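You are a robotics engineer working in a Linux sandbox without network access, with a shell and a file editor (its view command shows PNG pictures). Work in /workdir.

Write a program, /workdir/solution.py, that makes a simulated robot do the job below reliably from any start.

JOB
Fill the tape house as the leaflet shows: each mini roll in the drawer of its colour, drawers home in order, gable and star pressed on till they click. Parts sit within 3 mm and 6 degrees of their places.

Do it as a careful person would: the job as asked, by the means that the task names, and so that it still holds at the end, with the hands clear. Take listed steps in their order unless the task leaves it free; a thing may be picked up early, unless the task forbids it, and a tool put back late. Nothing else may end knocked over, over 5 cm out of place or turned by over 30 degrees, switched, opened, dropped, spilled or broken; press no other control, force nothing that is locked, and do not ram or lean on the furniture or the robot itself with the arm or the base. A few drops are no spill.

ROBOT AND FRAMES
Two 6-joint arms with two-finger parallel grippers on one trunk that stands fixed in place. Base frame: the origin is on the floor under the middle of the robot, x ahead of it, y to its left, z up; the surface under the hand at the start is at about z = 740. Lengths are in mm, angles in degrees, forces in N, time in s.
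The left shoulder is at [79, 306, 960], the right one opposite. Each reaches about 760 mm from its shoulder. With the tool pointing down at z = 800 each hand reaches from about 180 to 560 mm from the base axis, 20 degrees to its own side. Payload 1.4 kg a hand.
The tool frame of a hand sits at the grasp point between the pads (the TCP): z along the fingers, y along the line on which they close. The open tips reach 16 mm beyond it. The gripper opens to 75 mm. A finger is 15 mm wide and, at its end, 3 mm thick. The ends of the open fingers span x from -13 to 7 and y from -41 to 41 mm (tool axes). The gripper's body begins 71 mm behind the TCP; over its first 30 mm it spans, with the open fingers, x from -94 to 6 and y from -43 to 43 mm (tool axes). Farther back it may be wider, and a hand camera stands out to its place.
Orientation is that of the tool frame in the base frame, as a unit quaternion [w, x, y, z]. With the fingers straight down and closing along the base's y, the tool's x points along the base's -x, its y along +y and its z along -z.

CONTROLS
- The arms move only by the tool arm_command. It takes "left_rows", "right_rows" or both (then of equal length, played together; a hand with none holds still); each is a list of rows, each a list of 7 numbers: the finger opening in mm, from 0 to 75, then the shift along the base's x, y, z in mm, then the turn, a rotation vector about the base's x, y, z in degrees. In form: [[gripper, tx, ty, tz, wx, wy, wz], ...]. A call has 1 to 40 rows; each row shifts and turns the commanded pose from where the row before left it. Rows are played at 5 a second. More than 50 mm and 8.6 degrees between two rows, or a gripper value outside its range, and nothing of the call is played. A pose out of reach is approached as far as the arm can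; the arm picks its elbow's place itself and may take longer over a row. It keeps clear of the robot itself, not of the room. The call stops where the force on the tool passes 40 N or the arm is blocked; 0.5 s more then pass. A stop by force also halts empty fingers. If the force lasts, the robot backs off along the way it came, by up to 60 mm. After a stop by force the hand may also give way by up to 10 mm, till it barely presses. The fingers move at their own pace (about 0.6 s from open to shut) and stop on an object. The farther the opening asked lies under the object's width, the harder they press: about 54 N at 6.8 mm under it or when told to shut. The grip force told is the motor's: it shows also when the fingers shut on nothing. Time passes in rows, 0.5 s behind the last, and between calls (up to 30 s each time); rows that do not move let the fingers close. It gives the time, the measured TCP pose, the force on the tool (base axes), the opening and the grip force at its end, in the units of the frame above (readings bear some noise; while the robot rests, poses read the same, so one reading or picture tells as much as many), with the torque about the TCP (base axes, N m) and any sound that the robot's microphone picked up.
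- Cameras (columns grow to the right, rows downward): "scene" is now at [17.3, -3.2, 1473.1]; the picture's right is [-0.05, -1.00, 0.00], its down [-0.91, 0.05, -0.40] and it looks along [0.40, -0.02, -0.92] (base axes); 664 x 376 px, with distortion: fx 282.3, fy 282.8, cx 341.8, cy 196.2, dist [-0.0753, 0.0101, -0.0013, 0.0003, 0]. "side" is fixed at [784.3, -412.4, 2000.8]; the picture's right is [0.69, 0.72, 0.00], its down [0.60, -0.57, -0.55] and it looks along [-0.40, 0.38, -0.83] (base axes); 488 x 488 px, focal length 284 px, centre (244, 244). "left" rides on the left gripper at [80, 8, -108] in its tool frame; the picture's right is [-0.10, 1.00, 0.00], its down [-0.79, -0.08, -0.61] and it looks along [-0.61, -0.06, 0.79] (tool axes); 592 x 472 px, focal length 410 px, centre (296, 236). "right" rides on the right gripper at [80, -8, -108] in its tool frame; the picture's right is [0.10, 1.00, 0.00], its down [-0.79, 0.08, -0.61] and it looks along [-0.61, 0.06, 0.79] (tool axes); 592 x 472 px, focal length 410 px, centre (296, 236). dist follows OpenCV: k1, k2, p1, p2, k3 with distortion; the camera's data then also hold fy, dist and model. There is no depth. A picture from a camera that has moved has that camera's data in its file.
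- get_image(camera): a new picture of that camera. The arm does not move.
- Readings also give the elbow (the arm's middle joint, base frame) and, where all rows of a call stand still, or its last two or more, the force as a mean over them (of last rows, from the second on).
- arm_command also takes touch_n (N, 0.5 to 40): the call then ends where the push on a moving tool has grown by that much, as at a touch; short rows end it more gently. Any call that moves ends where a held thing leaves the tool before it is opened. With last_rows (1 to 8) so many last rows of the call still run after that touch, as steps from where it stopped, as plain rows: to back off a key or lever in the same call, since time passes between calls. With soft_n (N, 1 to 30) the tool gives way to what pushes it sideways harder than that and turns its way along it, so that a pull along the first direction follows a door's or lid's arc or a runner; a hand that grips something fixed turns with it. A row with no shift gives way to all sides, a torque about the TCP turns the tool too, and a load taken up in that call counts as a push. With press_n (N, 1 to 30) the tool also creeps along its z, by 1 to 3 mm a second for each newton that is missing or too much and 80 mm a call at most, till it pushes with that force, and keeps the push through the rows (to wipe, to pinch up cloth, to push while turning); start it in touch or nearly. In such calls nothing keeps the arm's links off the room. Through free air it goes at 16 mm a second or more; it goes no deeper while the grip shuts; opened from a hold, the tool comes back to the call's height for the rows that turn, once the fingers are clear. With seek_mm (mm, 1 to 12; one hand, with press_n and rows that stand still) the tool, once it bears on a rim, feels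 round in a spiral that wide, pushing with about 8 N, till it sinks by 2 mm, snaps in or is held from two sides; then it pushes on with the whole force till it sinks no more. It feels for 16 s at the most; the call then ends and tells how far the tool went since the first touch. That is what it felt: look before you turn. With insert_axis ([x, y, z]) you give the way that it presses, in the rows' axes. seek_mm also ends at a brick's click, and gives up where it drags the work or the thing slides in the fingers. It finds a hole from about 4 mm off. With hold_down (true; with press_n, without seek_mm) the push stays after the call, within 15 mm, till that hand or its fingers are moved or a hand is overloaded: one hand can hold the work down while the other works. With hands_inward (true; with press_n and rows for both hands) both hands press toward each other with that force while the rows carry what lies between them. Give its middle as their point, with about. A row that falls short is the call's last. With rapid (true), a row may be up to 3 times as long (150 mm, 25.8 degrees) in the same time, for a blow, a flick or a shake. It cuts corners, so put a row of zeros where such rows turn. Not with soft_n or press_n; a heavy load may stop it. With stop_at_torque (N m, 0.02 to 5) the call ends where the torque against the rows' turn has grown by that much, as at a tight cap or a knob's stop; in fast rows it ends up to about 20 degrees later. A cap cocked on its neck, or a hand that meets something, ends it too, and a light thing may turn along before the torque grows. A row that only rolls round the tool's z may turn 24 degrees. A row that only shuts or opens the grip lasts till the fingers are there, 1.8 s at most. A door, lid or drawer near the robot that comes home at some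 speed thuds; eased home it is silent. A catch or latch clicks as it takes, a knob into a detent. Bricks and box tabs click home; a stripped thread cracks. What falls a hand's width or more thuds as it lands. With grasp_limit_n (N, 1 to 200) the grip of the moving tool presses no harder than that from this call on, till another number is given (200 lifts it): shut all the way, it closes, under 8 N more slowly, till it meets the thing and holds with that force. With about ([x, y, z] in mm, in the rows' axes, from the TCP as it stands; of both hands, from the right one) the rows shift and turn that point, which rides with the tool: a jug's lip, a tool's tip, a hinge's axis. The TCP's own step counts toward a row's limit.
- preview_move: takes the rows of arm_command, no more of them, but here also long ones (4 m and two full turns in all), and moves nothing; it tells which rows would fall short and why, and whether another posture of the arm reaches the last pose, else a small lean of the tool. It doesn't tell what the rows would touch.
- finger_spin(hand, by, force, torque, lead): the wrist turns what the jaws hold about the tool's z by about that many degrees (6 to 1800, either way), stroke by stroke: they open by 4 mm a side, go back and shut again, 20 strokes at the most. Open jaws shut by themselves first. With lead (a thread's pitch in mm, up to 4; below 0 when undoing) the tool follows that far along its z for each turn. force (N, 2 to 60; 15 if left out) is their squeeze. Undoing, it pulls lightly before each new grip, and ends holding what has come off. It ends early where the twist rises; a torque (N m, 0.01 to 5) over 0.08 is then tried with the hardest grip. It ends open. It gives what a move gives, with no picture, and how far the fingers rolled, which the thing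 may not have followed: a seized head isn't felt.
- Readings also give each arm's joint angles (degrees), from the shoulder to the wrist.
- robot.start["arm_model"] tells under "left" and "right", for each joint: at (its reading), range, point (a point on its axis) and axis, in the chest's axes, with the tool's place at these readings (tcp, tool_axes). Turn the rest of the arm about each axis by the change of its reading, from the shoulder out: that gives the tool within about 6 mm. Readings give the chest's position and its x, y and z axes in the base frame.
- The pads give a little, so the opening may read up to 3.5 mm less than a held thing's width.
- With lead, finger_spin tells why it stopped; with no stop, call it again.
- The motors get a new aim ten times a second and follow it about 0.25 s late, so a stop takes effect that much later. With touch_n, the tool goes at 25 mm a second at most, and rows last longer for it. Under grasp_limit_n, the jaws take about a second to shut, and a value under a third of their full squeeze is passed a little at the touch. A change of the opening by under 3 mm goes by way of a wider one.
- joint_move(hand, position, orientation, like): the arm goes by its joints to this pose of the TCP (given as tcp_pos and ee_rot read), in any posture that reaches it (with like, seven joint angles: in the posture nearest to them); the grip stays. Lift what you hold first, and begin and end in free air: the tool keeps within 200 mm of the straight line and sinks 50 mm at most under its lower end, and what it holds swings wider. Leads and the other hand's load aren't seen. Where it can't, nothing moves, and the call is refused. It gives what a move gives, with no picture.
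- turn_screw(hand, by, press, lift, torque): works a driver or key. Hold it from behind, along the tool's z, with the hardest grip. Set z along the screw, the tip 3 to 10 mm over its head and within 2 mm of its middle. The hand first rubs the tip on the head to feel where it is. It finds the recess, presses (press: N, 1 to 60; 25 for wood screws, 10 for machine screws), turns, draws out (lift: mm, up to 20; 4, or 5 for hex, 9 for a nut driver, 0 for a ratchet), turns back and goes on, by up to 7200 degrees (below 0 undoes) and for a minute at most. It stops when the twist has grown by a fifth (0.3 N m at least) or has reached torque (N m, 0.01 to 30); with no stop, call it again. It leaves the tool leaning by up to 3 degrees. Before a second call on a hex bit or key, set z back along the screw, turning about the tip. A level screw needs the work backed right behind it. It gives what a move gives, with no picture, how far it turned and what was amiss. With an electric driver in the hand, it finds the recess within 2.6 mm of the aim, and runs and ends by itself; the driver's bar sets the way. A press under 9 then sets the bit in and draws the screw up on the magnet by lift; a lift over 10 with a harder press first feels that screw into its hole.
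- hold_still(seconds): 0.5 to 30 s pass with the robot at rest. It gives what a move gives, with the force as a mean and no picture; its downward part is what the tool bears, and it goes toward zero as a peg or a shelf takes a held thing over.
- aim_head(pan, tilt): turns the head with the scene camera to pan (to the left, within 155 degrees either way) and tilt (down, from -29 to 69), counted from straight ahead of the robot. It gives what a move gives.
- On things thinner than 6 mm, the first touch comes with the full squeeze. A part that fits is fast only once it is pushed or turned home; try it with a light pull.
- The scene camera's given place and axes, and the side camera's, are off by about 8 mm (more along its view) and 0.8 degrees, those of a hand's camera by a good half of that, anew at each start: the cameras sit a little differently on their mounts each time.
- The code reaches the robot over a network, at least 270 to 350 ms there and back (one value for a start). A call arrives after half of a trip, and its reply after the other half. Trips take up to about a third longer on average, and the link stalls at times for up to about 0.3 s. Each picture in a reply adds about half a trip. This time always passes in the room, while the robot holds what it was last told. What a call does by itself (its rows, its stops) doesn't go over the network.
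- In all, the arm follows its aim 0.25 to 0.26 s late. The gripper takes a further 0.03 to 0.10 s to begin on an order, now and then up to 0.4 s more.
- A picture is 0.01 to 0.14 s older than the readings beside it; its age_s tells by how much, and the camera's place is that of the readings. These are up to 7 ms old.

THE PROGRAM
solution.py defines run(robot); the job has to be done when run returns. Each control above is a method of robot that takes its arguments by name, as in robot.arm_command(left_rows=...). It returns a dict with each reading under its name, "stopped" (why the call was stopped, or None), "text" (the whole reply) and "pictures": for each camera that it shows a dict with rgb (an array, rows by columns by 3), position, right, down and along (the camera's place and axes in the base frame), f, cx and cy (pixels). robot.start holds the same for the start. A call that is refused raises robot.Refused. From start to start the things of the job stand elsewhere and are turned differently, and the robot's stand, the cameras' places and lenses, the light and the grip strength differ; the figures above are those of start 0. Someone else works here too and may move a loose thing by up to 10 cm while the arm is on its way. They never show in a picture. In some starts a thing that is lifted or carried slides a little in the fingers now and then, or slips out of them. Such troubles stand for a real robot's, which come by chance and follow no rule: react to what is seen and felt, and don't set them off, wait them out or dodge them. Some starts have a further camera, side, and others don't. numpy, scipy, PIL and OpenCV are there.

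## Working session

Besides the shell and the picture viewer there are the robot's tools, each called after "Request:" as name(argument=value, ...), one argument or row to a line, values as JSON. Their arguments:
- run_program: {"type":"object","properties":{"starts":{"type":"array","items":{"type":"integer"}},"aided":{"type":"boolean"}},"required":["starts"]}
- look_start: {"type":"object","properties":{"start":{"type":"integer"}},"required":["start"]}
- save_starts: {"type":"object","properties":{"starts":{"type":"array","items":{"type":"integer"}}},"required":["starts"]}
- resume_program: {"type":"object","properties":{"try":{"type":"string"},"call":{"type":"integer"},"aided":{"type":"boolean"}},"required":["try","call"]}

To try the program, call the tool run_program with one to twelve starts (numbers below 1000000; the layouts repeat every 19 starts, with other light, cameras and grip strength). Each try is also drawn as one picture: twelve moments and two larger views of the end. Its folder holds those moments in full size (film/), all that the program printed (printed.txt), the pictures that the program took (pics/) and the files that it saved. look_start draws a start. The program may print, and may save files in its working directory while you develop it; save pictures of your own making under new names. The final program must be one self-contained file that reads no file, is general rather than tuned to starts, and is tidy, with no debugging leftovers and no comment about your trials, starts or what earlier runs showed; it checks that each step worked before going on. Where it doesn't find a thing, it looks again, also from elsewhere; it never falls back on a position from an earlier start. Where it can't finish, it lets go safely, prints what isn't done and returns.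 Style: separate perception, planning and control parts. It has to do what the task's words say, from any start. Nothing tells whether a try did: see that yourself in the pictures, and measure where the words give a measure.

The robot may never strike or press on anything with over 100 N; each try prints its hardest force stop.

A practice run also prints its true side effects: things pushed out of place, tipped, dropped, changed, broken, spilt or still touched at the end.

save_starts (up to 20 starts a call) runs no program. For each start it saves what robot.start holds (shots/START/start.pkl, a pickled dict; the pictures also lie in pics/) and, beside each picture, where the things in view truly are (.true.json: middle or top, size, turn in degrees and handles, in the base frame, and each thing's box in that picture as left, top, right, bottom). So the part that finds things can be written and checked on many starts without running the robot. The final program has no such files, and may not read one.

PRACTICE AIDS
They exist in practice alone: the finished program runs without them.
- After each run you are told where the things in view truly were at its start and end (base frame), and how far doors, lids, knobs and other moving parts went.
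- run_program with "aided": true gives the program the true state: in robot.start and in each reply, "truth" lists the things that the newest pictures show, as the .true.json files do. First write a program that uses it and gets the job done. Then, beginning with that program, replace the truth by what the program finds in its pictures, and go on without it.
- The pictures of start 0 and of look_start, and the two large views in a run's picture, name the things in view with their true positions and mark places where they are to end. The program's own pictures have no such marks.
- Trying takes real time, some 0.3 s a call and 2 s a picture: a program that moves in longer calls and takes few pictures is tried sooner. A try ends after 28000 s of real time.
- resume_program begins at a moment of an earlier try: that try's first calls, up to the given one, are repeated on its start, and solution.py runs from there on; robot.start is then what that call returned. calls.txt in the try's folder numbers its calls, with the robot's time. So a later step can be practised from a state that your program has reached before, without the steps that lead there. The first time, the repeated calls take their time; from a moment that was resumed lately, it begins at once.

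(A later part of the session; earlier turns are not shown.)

```bash
cd /workdir/dev; cat >> g6.py <<'E'
print()
for d in D[:3]:
  for P in(0,1):
    r=d[90*P:90*P+90];e=np.array([x[6]-x[2]-x[3] for x in r]);ch=Chain(r[0][-1],(0,0,960));e-=e.mean(0)
    print('auto',np.array([np.corrcoef(e[1:,j],e[:-1,j])[0,1] for j in range(6)]),'c23 %.2f c34 %.2f c24 %.2f'%tuple(np.corrcoef(e.T)[[1,2,1],[2,3,3]]),'sum234 %.2f'%e[:,1:4].sum(1).std(),r[0][2])
r=D[0][90:]
for j in(1,2):
  print('J',j+1)
  for x in sorted([x for x in r if x[0] in(0,1,4)],key=lambda x:x[3][j]): print(x[0],'%5.2f lag0 %5.2f moved %5.2f lag1 %5.2f b %.2f'%(x[3][j],x[1][j]-x[2][j],x[6][j]-x[2][j],x[2][j]+x[3][j]+x[4][j]-x[6][j],x[4][j]))
E
python3 g6.py | tail -n +20
```

```text
auto [ 0.18  0.12  0.23  0.43  0.01 -0.01] c23 -0.23 c34 -0.47 c24 -0.02 sum234 0.29 [  44.26   18.07  106.70   23.71  116.42   36.79]
auto [ 0.17  0.33  0.22  0.15 -0.11  0.12] c23 -0.54 c34 -0.56 c24 0.36 sum234 0.34 [-5.53 45.60 60.39 68.39 92.07 24.61]
auto [ 0.04  0.36  0.18 -0.10  0.23 -0.07] c23 -0.51 c34 -0.29 c24 0.29 sum234 0.34 [  44.17   18.01  106.82   23.42  116.11   37.50]
auto [ 0.27  0.49  0.40  0.32  0.07  0.22] c23 -0.62 c34 -0.72 c24 0.52 sum234 0.39 [-5.63 45.61 60.49 68.59 92.01 24.20]
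auto [ 0.27  0.03  0.11  0.04 -0.13  0.10] c23 -0.28 c34 -0.29 c24 0.23 sum234 0.31 [  44.43   18.04  106.41   23.63  116.50   37.30]
auto [ 0.32  0.04 -0.21 -0.03  0.15  0.33] c23 -0.57 c34 -0.57 c24 0.44 sum234 0.36 [-5.76 46.03 59.78 68.56 91.98 24.21]
J 2
4 -1.10 lag0  0.34 moved -1.77 lag1 -0.32 b -0.98
1 -1.09 lag0  1.52 moved -1.68 lag1 -0.40 b -0.99
1 -1.07 lag0  1.60 moved -1.88 lag1 -0.17 b -0.98
1 -0.80 lag0  1.55 moved -1.47 lag1 -0.32 b -0.99
1 -0.78 lag0  1.00 moved -0.86 lag1 -0.90 b -0.99
4 -0.74 lag0  0.14 moved -1.11 lag1 -0.61 b -0.98
1 -0.73 lag0  1.30 moved -0.84 lag1 -0.89 b -0.99
1 -0.44 lag0  1.25 moved -0.79 lag1 -0.64 b -0.99
1 -0.37 lag0  1.37 moved -1.13 lag1 -0.22 b -0.98
1 -0.33 lag0  1.33 moved -0.84 lag1 -0.48 b -0.99
1 -0.22 lag0  1.71 moved -1.16 lag1 -0.04 b -0.98
1  0.14 lag0  1.25 moved  0.02 lag1  1.10 b 0.97
4  0.23 lag0  0.59 moved  0.06 lag1  1.14 b 0.97
0  0.29 lag0  0.36 moved  0.02 lag1  1.25 b 0.98
1  0.36 lag0  1.56 moved  0.06 lag1  1.27 b 0.97
0  0.36 lag0  0.59 moved  0.08 lag1  1.25 b 0.97
4  0.42 lag0  0.75 moved  0.15 lag1  1.25 b 0.98
4  0.43 lag0  0.78 moved  0.05 lag1  1.35 b 0.97
0  0.47 lag0  0.14 moved  0.08 lag1  1.37 b 0.98
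4  0.51 lag0  0.82 moved  0.06 lag1  1.42 b 0.98
4  0.59 lag0 -0.01 moved  0.35 lag1  1.22 b 0.98
0  0.61 lag0  0.24 moved  0.10 lag1  1.48 b 0.97
0  0.67 lag0  0.19 moved  0.11 lag1  1.55 b 0.99
0  0.75 lag0  0.80 moved  0.03 lag1  1.71 b 0.99
4  0.80 lag0  0.58 moved  0.40 lag1  1.38 b 0.98
4  0.81 lag0  0.48 moved  0.19 lag1  1.59 b 0.98
4  0.81 lag0  0.62 moved  0.04 lag1  1.74 b 0.97
0  0.83 lag0  0.18 moved  0.46 lag1  1.34 b 0.98
0  0.85 lag0  0.42 moved  0.33 lag1  1.52 b 0.99
4  0.89 lag0  0.01 moved  0.71 lag1  1.17 b 0.99
0  0.90 lag0 -0.37 moved  0.56 lag1  1.33 b 0.99
1  0.92 lag0  1.34 moved  0.60 lag1  1.30 b 0.98
0  0.93 lag0  0.20 moved  0.91 lag1  1.00 b 0.98
4  0.93 lag0  0.12 moved  0.64 lag1  1.27 b 0.99
4  0.98 lag0  0.64 moved  0.27 lag1  1.70 b 0.98
0  1.00 lag0  0.07 moved  0.21 lag1  1.77 b 0.98
4  1.00 lag0  0.64 moved  0.57 lag1  1.41 b 0.98
1  1.00 lag0  1.77 moved  0.50 lag1  1.48 b 0.98
0  1.02 lag0  0.19 moved  0.40 lag1  1.60 b 0.98
0  1.03 lag0  1.61 moved  0.72 lag1  1.30 b 0.99
1  1.04 lag0  1.48 moved  0.53 lag1  1.48 b 0.98
0  1.04 lag0  0.72 moved  0.45 lag1  1.56 b 0.97
0  1.05 lag0  0.73 moved  0.71 lag1  1.31 b 0.97
4  1.17 lag0  0.95 moved  0.66 lag1  1.47 b 0.97
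1  1.17 lag0  1.31 moved  0.96 lag1  1.19 b 0.98
J 3
0 -1.20 lag0 -0.29 moved -0.61 lag1 -1.23 b -0.65
1 -1.18 lag0 -0.32 moved -1.33 lag1 -0.50 b -0.65
4 -1.17 lag0 -0.77 moved -0.10 lag1 -1.72 b -0.65
4 -1.15 lag0 -1.45 moved -0.43 lag1 -1.37 b -0.65
4 -1.15 lag0 -1.32 moved -0.11 lag1 -1.69 b -0.65
0 -1.15 lag0  0.01 moved -0.41 lag1 -1.39 b -0.65
4 -1.12 lag0 -1.09 moved -0.36 lag1 -1.41 b -0.65
1 -1.09 lag0 -0.90 moved -0.77 lag1 -0.97 b -0.65
4 -1.02 lag0 -0.18 moved -0.48 lag1 -1.19 b -0.65
0 -1.00 lag0 -0.50 moved -0.29 lag1 -1.36 b -0.65
1 -0.99 lag0 -1.01 moved -0.49 lag1 -1.14 b -0.65
0 -0.98 lag0 -0.64 moved -0.18 lag1 -1.45 b -0.65
1 -0.97 lag0 -0.96 moved -0.24 lag1 -1.38 b -0.65
1 -0.92 lag0 -0.72 moved -0.44 lag1 -1.13 b -0.65
0 -0.91 lag0 -0.70 moved -0.62 lag1 -0.94 b -0.65
0 -0.85 lag0 -0.41 moved -0.74 lag1 -0.76 b -0.65
1 -0.83 lag0 -1.33 moved -0.06 lag1 -1.42 b -0.65
1 -0.80 lag0 -0.76 moved -0.58 lag1 -0.87 b -0.65
1 -0.79 lag0 -1.36 moved -0.45 lag1 -0.99 b -0.65
4 -0.78 lag0 -1.20 moved -0.19 lag1 -1.24 b -0.65
4 -0.70 lag0 -1.67 moved -0.18 lag1 -1.17 b -0.65
0 -0.66 lag0 -0.87 moved  0.03 lag1 -1.33 b -0.65
1 -0.65 lag0 -0.94 moved -0.77 lag1 -0.54 b -0.65
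0 -0.60 lag0 -0.06 moved -0.52 lag1 -0.72 b -0.65
4 -0.59 lag0 -0.93 moved  0.41 lag1 -1.64 b -0.65
1 -0.54 lag0 -0.87 moved  0.05 lag1 -1.24 b -0.65
1 -0.49 lag0 -0.73 moved  0.08 lag1 -1.22 b -0.65
4 -0.39 lag0 -0.22 moved -0.50 lag1 -0.54 b -0.65
1 -0.38 lag0  0.41 moved -0.42 lag1 -0.61 b -0.65
4 -0.38 lag0 -0.97 moved -0.09 lag1 -0.94 b -0.65
0 -0.33 lag0 -0.42 moved -0.02 lag1 -0.96 b -0.65
1 -0.32 lag0 -1.45 moved -0.03 lag1 -0.95 b -0.65
0 -0.27 lag0 -0.20 moved -0.02 lag1 -0.90 b -0.65
1 -0.22 lag0 -1.23 moved -0.48 lag1 -0.39 b -0.65
0 -0.21 lag0 -0.58 moved  0.00 lag1 -0.87 b -0.65
4 -0.16 lag0 -0.90 moved -0.09 lag1 -0.71 b -0.65
0 -0.14 lag0 -0.44 moved  0.22 lag1 -1.01 b -0.65
4 -0.11 lag0 -0.47 moved  0.12 lag1 -0.88 b -0.65
4  0.21 lag0  0.47 moved  1.09 lag1 -0.22 b 0.65
0  0.25 lag0 -1.82 moved  1.23 lag1 -0.32 b 0.65
4  0.39 lag0 -0.92 moved  1.17 lag1 -0.13 b 0.65
4  0.55 lag0  0.27 moved  1.31 lag1 -0.11 b 0.65
0  0.76 lag0 -0.09 moved  1.00 lag1  0.41 b 0.65
0  0.83 lag0 -0.16 moved  2.21 lag1 -0.73 b 0.65
1  1.08 lag0 -1.39 moved  1.73 lag1  0.01 b 0.65
```

```bash
cd /workdir/dev; cat > g7.py <<'E'
from lib import *
np.set_printoptions(precision=2,suppress=True,linewidth=220,floatmode='fixed',sign=' ')
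D=[pickle.load(open(f,'rb')) for f in sorted(glob.glob('../runs/012_*/id.pkl'))]
Z={m:[] for m in range(6)};JJ={m:[] for m in range(6)}
for d in D:
  for P in(0,1):
    r=d[90*P:90*P+90];e=np.array([x[6]-x[2]-x[3] for x in r]);s=np.array([np.sign(x[3]) for x in r]);m=np.array([x[0] for x in r]);ch=Chain(r[0][-1],(0,0,960))
    res=np.zeros_like(e);offs=[];ovs=[]
    for j in range(6):
        X=np.c_[np.ones(90),s[:,j:j+1]*(m[:,None]==np.arange(6))];w=np.linalg.lstsq(X,e[:,j],rcond=None)[0];res[:,j]=e[:,j]-X@w;offs.append(w[0]);ovs.append(w[1:])
    f=ch.frames(r[0][2]);Jm=step_map(pose(-f[-1][:3,3]))@ch.twists(f)
    print(r[0][-1],P,'off',np.array(offs),'cart',Jm@offs,'over(mode1)',np.array(ovs)[:,1],'res',res.std(0))
    for k in range(6): Z[k]+=list(res[m==k]@Jm.T);JJ[k]+=list(res[m==k])
for k in Z: print(k,np.std(Z[k],0),np.std(JJ[k],0))
E
python3 g7.py
```

```text
-1 0 off [ 0.01 -0.09  0.18  0.07 -0.03  0.01] cart [-0.92 -0.64 -0.55 -0.08  0.14  0.02] over(mode1) [ 0.02  0.04  0.24  0.07  0.08  0.04] res [ 0.09  0.14  0.23  0.24  0.14  0.14]
-1 1 off [-0.09 -0.35  0.59 -0.05 -0.02 -0.04] cart [-2.04 -0.45  0.18  0.04  0.19 -0.04] over(mode1) [-0.05  0.12  0.27  0.21  0.04  0.04] res [ 0.08  0.23  0.38  0.22  0.11  0.12]
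-1 0 off [-0.02 -0.13  0.31  0.01 -0.13  0.03] cart [-1.28 -0.88 -0.98 -0.04  0.22  0.03] over(mode1) [-0.03 -0.02  0.27  0.19 -0.09  0.10] res [ 0.09  0.18  0.25  0.20  0.15  0.12]
-1 1 off [ 0.02  0.19 -0.22  0.30 -0.09 -0.02] cart [-0.52  0.50 -0.44  0.12  0.27  0.05] over(mode1) [ 0.07  0.00  0.14  0.08  0.02  0.04] res [ 0.09  0.29  0.52  0.33  0.12  0.14]
1 0 off [-0.05  0.12  0.03  0.03 -0.06 -0.08] cart [-0.14  0.49 -1.12  0.14  0.16 -0.04] over(mode1) [ 0.02  0.03  0.23  0.11  0.06  0.07] res [ 0.08  0.12  0.18  0.21  0.13  0.13]
1 1 off [-0.06  0.16 -0.00 -0.02  0.05 -0.28] cart [-0.25  0.84 -1.22  0.07  0.16 -0.21] over(mode1) [ 0.01  0.03  0.31  0.24  0.12  0.07] res [ 0.07  0.22  0.38  0.25  0.12  0.14]
-1 0 off [ 0.13  0.08 -0.00  0.14  0.09  0.06] cart [-0.91  0.19 -0.77 -0.17  0.11  0.04] over(mode1) [-0.02  0.03  0.24  0.11 -0.03  0.04] res [ 0.11  0.17  0.22  0.20  0.16  0.15]
-1 1 off [ 0.18 -0.04  0.24 -0.02  0.19  0.10] cart [-0.81  0.98 -0.72 -0.17  0.19  0.06] over(mode1) [-0.01  0.08  0.14  0.16  0.05 -0.04] res [ 0.10  0.23  0.42  0.28  0.14  0.13]
0 [ 1.09  0.87  1.25  0.15  0.24  0.13] [ 0.10  0.21  0.36  0.26  0.15  0.13]
1 [ 0.92  0.81  1.26  0.17  0.24  0.13] [ 0.10  0.21  0.31  0.26  0.14  0.14]
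2 [ 0.96  0.60  1.17  0.11  0.18  0.11] [ 0.08  0.19  0.31  0.20  0.10  0.13]
3 [ 1.19  0.84  1.57  0.15  0.28  0.13] [ 0.08  0.21  0.41  0.26  0.12  0.13]
4 [ 1.04  0.82  1.38  0.18  0.27  0.13] [ 0.08  0.20  0.33  0.25  0.15  0.14]
5 [ 0.96  0.77  1.51  0.17  0.23  0.14] [ 0.09  0.20  0.31  0.24  0.13  0.14]
```

```bash
cd /workdir/dev
cp ../runs/011_start0/solution.py /tmp/s011.py 2>/dev/null; ls ../runs/011_start0 | head -20; cat > sh1.py <<'E'
# show pictures at calls with model overlay: sh1.py run n1 n2 ... [-n] (-n: use current solution.py)
from replay import *
import lib
run=sys.argv[1];ns=[int(a) for a in sys.argv[2:] if a.isdigit()];ims=[];sc=float(os.environ.get('SC',1.3));crop=eval(os.environ.get('CROP','None'))
def setup(G):
    ob=G['World'].observe
    def observe(s,arm,pic,wanted=()):
        v=ob(s,arm,pic,wanted)
        if G['R'].n in ns:
            ims.append(lib.draw(pic,[(t.shape,v.guess(t)) for t in s.things],sc,crop,screens=v.hands()))
            print(G['R'].n,[(G['NOUNS'][t.shape],t.colour,round(t.sighting.support,2) if t.sighting else None,t.missed) for t in s.things if v.coverage(t)>3])
        return v
    G['World'].observe=observe
G=replay(run,max(ns)+1,src='/workdir/solution.py' if '-n' in sys.argv else None,setup=setup,quiet=True)
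lib.tile(ims,min(len(ims),int(os.environ.get('COLS',2))))
E
python3 sh1.py ../runs/011_start0 109; cp ../v/a.png ../v/b.png; python3 - <<'E'
from replay import *
G=replay('../runs/011_start16',quiet=True);W=G['W']
for t in W.things: print(G['NOUNS'][t.shape],t.colour,t.pose[:2,3].round(),t.seen,t.missed,np.median(t.tints,0).round(2) if t.tints else '')
E
```

```text
calls.txt
film
film.png
log.pkl
notes.txt
pics
printed.txt
solution.py
world.pkl
109 [('drawer', 'green', None, 0), ('roll', 'white', None, 0), ('drawer', 'red', None, np.int64(1))]
uns/011_start0/solution.py", line 1870, in settle
    watch(arm, *things)
    ~~~~~^^^^^^^^^^^^^^
  File "../runs/011_start0/solution.py", line 2218, in watch
    try: _watch(arm,*things)
         ~~~~~~^^^^^^^^^^^^^
  File "../runs/011_start0/solution.py", line 1863, in watch
    raise Trouble(f"the {thing} does not show where it should")
sol.Trouble: the red drawer does not show where it should

calls 109 t 196.9 cpu 23
Traceback (most recent call last):
  File "../runs/011_start16/solution.py", line 2195, in run
  File "../runs/011_start16/solution.py", line 2231, in main
  File "../runs/011_start16/solution.py", line 2121, in __init__
  File "../runs/011_start16/solution.py", line 2081, in survey
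sol.Trouble: not all parts of the kit can be found

calls 78 t 159.2 cpu 29
roll red [268. 470.] 3 0 [0.6 0.1]
roll green [413. 128.] 12 0 [-0.3  0.5]
drawer orange [352. 362.] 8 0 [0.6 0.8]
roll blue [656. 141.] 12 0 [-0.2 -0.4]
roll orange [702. 252.] 6 0 [0.5 0.6]
drawer yellow [634. -11.] 15 0 [0.2 1.1]
drawer pink [ 643. -278.] 11 0 [ 0.6 -0.1]
house None [469.  27.] 21 0 
leaflet None [705.   5.] 14 0 
roll pink [ 338. -209.] 5 0 [ 0.4 -0.1]
roll white [ 410. -152.] 7 0 [0.  0.1]
roll purple [ 638. -192.] 9 0 [ 0.3 -0.5]
drawer red [ 402. -341.] 8 0 [1.  0.1]
drawer green [ 375. -479.] 5 0 [-0.4  0.6]
star's block None [ 568. -138.] 11 0 
star None [ 569. -138.] 11 0 
roll yellow [386.  63.] 6 0 [0.1 0.7]
drawer blue [ 523. -454.] 7 0 [-0.3 -0.5]
drawer purple [452. 436.] 4 0 [ 0.4 -0.6]
drawer white [280. 130.] 6 0 [0.  0.1]
gable's rest None [597. 400.] 1 0 
gable None [597. 400.] 0 0 
```

View /workdir/v/b.png

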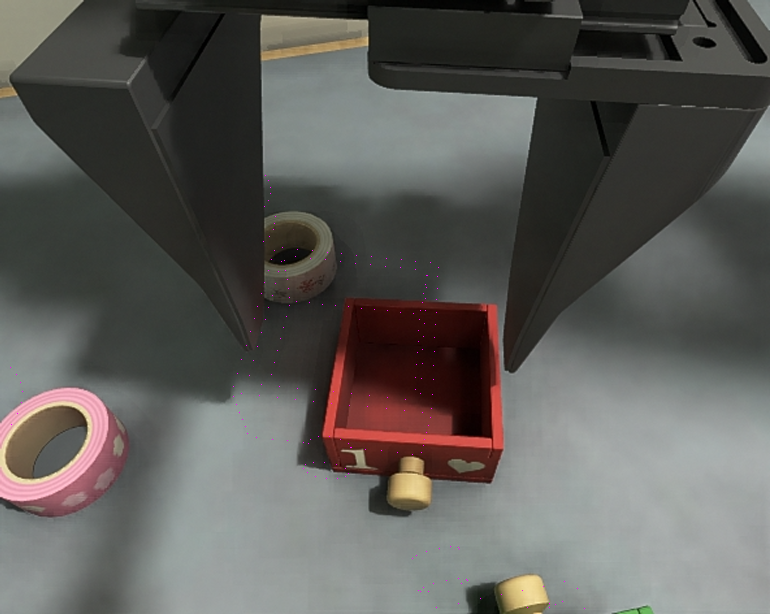

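```bash
cd /workdir/dev; cat > inn.py <<'E'
from replay import *
np.set_printoptions(precision=1,suppress=True,linewidth=220,floatmode='fixed',sign=' ')
def setup(G):
    W=G['World'];ac=W.accept;ob=W.observe;S={}
    def accept(s,view,thing,sg):
        d=np.sqrt(np.diag(view.doubt(thing)))
        if d[0]<50 and not thing.bearer: S.setdefault('l',[]).append('%s %s inn %s sd %s sup%.2f X%.0f'%(thing.colour or '',G['NOUNS'][thing.shape],G['to_step'](G['inverse'](view.guess(thing))@sg.pose)[[0,1,2,5]],d[[0,1,2,5]],sg.support,s.estimate.surprise(*view.measurement(thing,sg))))
        ac(s,view,thing,sg)
    def observe(s,arm,pic,wanted=()):
        S['l']=[];v=ob(s,arm,pic,wanted)
        if S['l'] or 1: print(G['R'].n,arm.name[0],arm.joints.round().astype(int),len(S['l']),'|'.join(S['l'][:int(os.environ.get('K',1))]),[t.colour or G['NOUNS'][t.shape] for t in s.things if t.missed] or '')
        return v
    W.accept=accept;W.observe=observe
G=replay(sys.argv[1],src='/workdir/solution.py' if '-n' in sys.argv else None,setup=setup,quiet=True)
for a in G['W'].arms: print(a.faults[:6],a.faults[6:12].round(2).tolist(),a.faults[12:18],a.faults[18:24])
E
python3 inn.py ../runs/011_start0 2>&1 | grep -v '^ \|^$\|Trace'
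```

```text
3 l [-18   7  96  77  91 -18] 0  
5 l [  21    5  100   47   90    1] 0  
8 r [-49   4  89  86  90 -48] 0  
10 r [  21    6  100   49   90    1] 0  
12 r [-18  35  79  69  90  27] 5 pink drawer inn [ 2.0 -2.8  4.2 -0.4] sd [ 4.9  3.0  3.6  0.7] sup0.84 X3 
14 l [ 31  35  79  68  90 -25] 3 yellow drawer inn [-1.4  1.8  0.1 -0.0] sd [ 1.9  2.9  2.8  0.6] sup0.80 X2 
16 r [-14  49  59  44  90   1] 2 pink roll inn [-1.4 -0.2 -0.1  0.0] sd [ 1.1  0.6  0.9  0.7] sup0.77 X4 
18 l [  5  10  91  81  91 -23] 6  gable's rest inn [ 0.7 -0.4  0.3 -0.1] sd [ 1.4  1.1  1.1  0.3] sup0.72 X4 
20 l [-14  32  69  67  82 -28] 7  gable's rest inn [ 0.7  0.1  1.0 -0.0] sd [ 1.1  1.4  1.5  0.2] sup0.74 X4 
22 r [-3 35 78 70 90 27] 5  leaflet inn [ 1.4  0.6  2.4  0.0] sd [ 1.0  0.9  1.2  0.2] sup0.85 X7 
24 r [ 20   8  94  81  89  52] 6 white drawer inn [ 2.5 -0.6 -0.6  0.1] sd [ 1.0  1.1  0.8  0.5] sup0.77 X7 
26 r [ -8  19 103  48 117  63] 4 purple roll inn [ 2.1 -3.1  1.9 -0.1] sd [ 1.2  1.1  0.9  0.6] sup0.88 X14 
28 l [  1  48  61  42  90   2] 2  gable's rest inn [ 0.1 -0.0 -0.0  0.0] sd [ 0.4  0.3  0.4  0.1] sup0.82 X2 
30 r [ 41  12  89  83  89   0] 7  house inn [ 0.6 -0.8 -0.1 -0.0] sd [ 1.0  0.9  0.8  0.1] sup0.56 X13 
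32 r [ 23  67  23  79  63 -61] 0  ['red', 'yellow', "gable's rest", 'gable']
34 r [-1 32 71 67 90  0] 8  house inn [-1.5 -0.6  0.7  0.0] sd [ 0.7  0.7  0.7  0.1] sup0.51 X6 ['red', 'yellow', "gable's rest", 'gable']
37 l [ 14  56  67  59  90  51] 3  gable's rest inn [ 3.8 -1.2  0.3  0.2] sd [ 4.1  4.1  1.0  4.0] sup0.74 X2 ['gable']
39 l [ 14  59  67  55  90  51] 1 yellow drawer inn [-0.1  0.4 -0.4  0.0] sd [ 0.4  0.4  0.4  0.2] sup0.71 X2 ['gable']
41 l [ 14  59  68  55  90  51] 1 yellow drawer inn [ 0.2  0.6 -0.3  0.1] sd [ 0.3  0.3  0.3  0.2] sup0.70 X5 ['gable']
44 l [ 14  58  67  56  90  51] 1 red roll inn [-0.1  0.0 -0.2 -0.0] sd [ 0.4  0.4  0.4  0.6] sup0.71 X0 ['gable']
46 l [  7  59  66  57  90   8] 0  ['gable']
50 l [  6  56  65  60  90   8] 2 yellow drawer inn [-1.3  0.3  0.2 -0.2] sd [ 7.1  7.5  0.6  2.1] sup0.76 X0 ['gable']
53 r [ 32  57  65  61  90 -39] 3 white drawer inn [ 1.1 -0.6  0.4 -0.1] sd [ 0.9  0.8  0.8  0.3] sup0.68 X3 ['gable']
55 r [ 32  59  68  56  90 -39] 3 white drawer inn [-1.3 -1.1  0.8  0.1] sd [ 0.4  0.4  0.4  0.2] sup0.61 X25 ['gable']
57 r [ 32  59  68  56  90 -39] 3 white drawer inn [-0.5 -0.4  0.0  0.1] sd [ 0.3  0.3  0.3  0.2] sup0.67 X5 ['gable']
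60 r [ 32  58  67  58  90 -39] 2 green roll inn [-0.3 -0.2  0.0  0.0] sd [ 0.3  0.4  0.3  0.5] sup0.66 X1 ['gable']
62 r [-17  18 140  25  89  74] 1 blue drawer inn [-1.9  0.3  0.0  0.2] sd [ 1.5  0.8  1.1  0.2] sup0.70 X4 ['gable']
66 r [-18  14 137  33  88  72] 2 white drawer inn [ 0.5  0.5  0.1  0.2] sd [ 3.1  5.1  0.5  2.1] sup0.78 X0 ['gable']
68 r [  18   26  101   41   92   10] 7  house inn [-2.0 -0.0  1.1  0.0] sd [ 0.6  0.6  0.5  0.1] sup0.62 X16 ['gable']
70 r [  18   28  105   35   93   11] 6  house inn [ 0.3 -0.1  0.8  0.0] sd [ 0.4  0.4  0.4  0.1] sup0.60 X5 ['gable']
72 r [  18   28  104   36   92   10] 6  house inn [-0.3  0.3  0.4 -0.0] sd [ 0.3  0.3  0.3  0.1] sup0.61 X4 ['gable']
77 r [ 38  60  42  72  78 -50] 6  house inn [ 0.3  1.3  1.2 -0.5] sd [ 2.6  2.5  0.6  2.0] sup0.66 X5 ['gable']
79 r [ 43  43  93  48  90 -56] 3  house inn [-0.1  0.3  0.1  0.1] sd [ 0.6  0.7  0.6  0.1] sup0.52 X6 ['gable']
81 r [ 43  45  95  43  89 -56] 3  house inn [ 0.8  0.7  0.5  0.1] sd [ 0.4  0.4  0.4  0.1] sup0.53 X12 ['gable']
83 r [ 43  45  94  44  90 -56] 3  house inn [-0.8  0.1 -0.1  0.0] sd [ 0.3  0.3  0.3  0.1] sup0.51 X9 ['gable']
86 r [ 43  44  93  46  90 -56] 2  house inn [ 0.0 -0.2  0.3  0.1] sd [ 0.3  0.3  0.3  0.1] sup0.54 X3 ['gable']
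88 r [ 28  32 114  36  89 -71] 0  ['gable']
92 r [ 28  31 114  39  89 -71] 1 green roll inn [-0.6  0.5  0.0 -0.0] sd [ 2.4  2.4  0.5  0.2] sup0.59 X0 ['gable']
94 r [ 49  53  74  56  90 -50] 1 yellow roll inn [ 0.6 -1.5 -0.4  0.0] sd [ 0.6  0.6  0.6  0.2] sup0.63 X8 ['gable', 'house']
96 r [ 49  55  75  53  90 -50] 2  house inn [-0.2  1.1 -0.2 -0.0] sd [ 0.4  0.4  0.5  0.1] sup0.65 X7 ['gable']
98 r [ 49  55  75  53  90 -49] 2  house inn [-0.5  0.1 -0.1  0.0] sd [ 0.3  0.3  0.4  0.1] sup0.64 X4 ['gable']
101 r [ 49  54  74  55  90 -49] 1  house inn [-0.1  0.0  0.6  0.0] sd [ 0.3  0.3  0.4  0.1] sup0.58 X5 ['gable']
103 r [ 35  22 132  28  89 -64] 1 green roll inn [ 0.6  0.4  0.2  0.0] sd [ 0.7  0.8  0.6  0.2] sup0.58 X1 ['gable']
107 r [ 35  21 131  31  89 -63] 2 green roll inn [-0.4 -0.4 -0.2 -0.0] sd [ 0.4  0.5  0.5  0.2] sup0.59 X2 ['gable']
109 r [-20  80  22  83  90  88] 0  ['gable', 'red']
uns/011_start0/solution.py", line 1870, in settle
sol.Trouble: the red drawer does not show where it should
calls 109 t 196.9 cpu 27
[-0.4 -0.0 -1.4 -0.4 -0.3 -1.5] [0.0, 0.04, 0.15, 0.42, 1.03, 0.0] [ 5.3  1.9  1.6  0.1 -0.4  0.0] [-1.6  0.7  4.3 -0.1  0.1 -0.1]
[ 0.4 -0.8 -0.0 -2.7  0.1 -0.6] [0.0, 0.08, 0.01, 0.8, 2.15, -0.0] [ 3.6  2.7  3.7 -0.2 -0.1 -0.0] [-0.1 -3.0  2.3  0.2 -0.5  0.1]
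```

```bash
cd /workdir; ls dev dev/src; wc -l dev/src/*
```

```text
dev:
a1.py
a10.py
a2.py
a3.py
a4.py
a5.py
a6.py
a7.py
a8.py
a9.py
b1.py
b2.py
ba1.pkl
ba2.pkl
ba3_-1.5.pkl
ba3_-1.pkl
ba3_-2.5.pkl
c1.py
c2.pkl
c2.py
c3.py
c4.py
c5.py
c6.pkl
c6.py
c7.py
cams.pkl
d1.py
d10.py
d2.pkl
d2.py
d3.py
d4.py
d5.py
d6.pkl
d6.py
d7.py
d8.py
d9.py
e1.py
e10.py
e2.py
e3.py
e4.py
e5.py
e6.py
e7.py
e8.py
e9.py
ed.py
f1.py
f2.py
f3.py
f4.py
f5.py
f6.pkl
f6.py
f7.py
f8.py
g1.py
g2.pkl
g2.py
g2a.pkl
g3.py
g4.py
g5.py
g6.py
g7.py
grid.py
inn.py
kin0.py
lay.py
lib.py
lib0.py
mk.sh
mkx.sh
mock.py
mont.py
old
rec.py
replay.py
sh1.py
shp0.py
src
t1.py
trk0.py
x_base.py

dev/src:
00_head.py
10_geometry.py
20_shapes.py
30_kinematics.py
40_vision.py
45_estimate.py
50_world.py
60_routes.py
64_moves.py
66_steps.py
70_control.py
75_skills.py
80_survey.py
85_job.py
    14 dev/src/00_head.py
   226 dev/src/10_geometry.py
   108 dev/src/20_shapes.py
   177 dev/src/30_kinematics.py
   309 dev/src/40_vision.py
   122 dev/src/45_estimate.py
   284 dev/src/50_world.py
   171 dev/src/60_routes.py
   236 dev/src/64_moves.py
    67 dev/src/66_steps.py
   110 dev/src/70_control.py
   175 dev/src/75_skills.py
    80 dev/src/80_survey.py
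    62 dev/src/85_job.py
  2141 total
```

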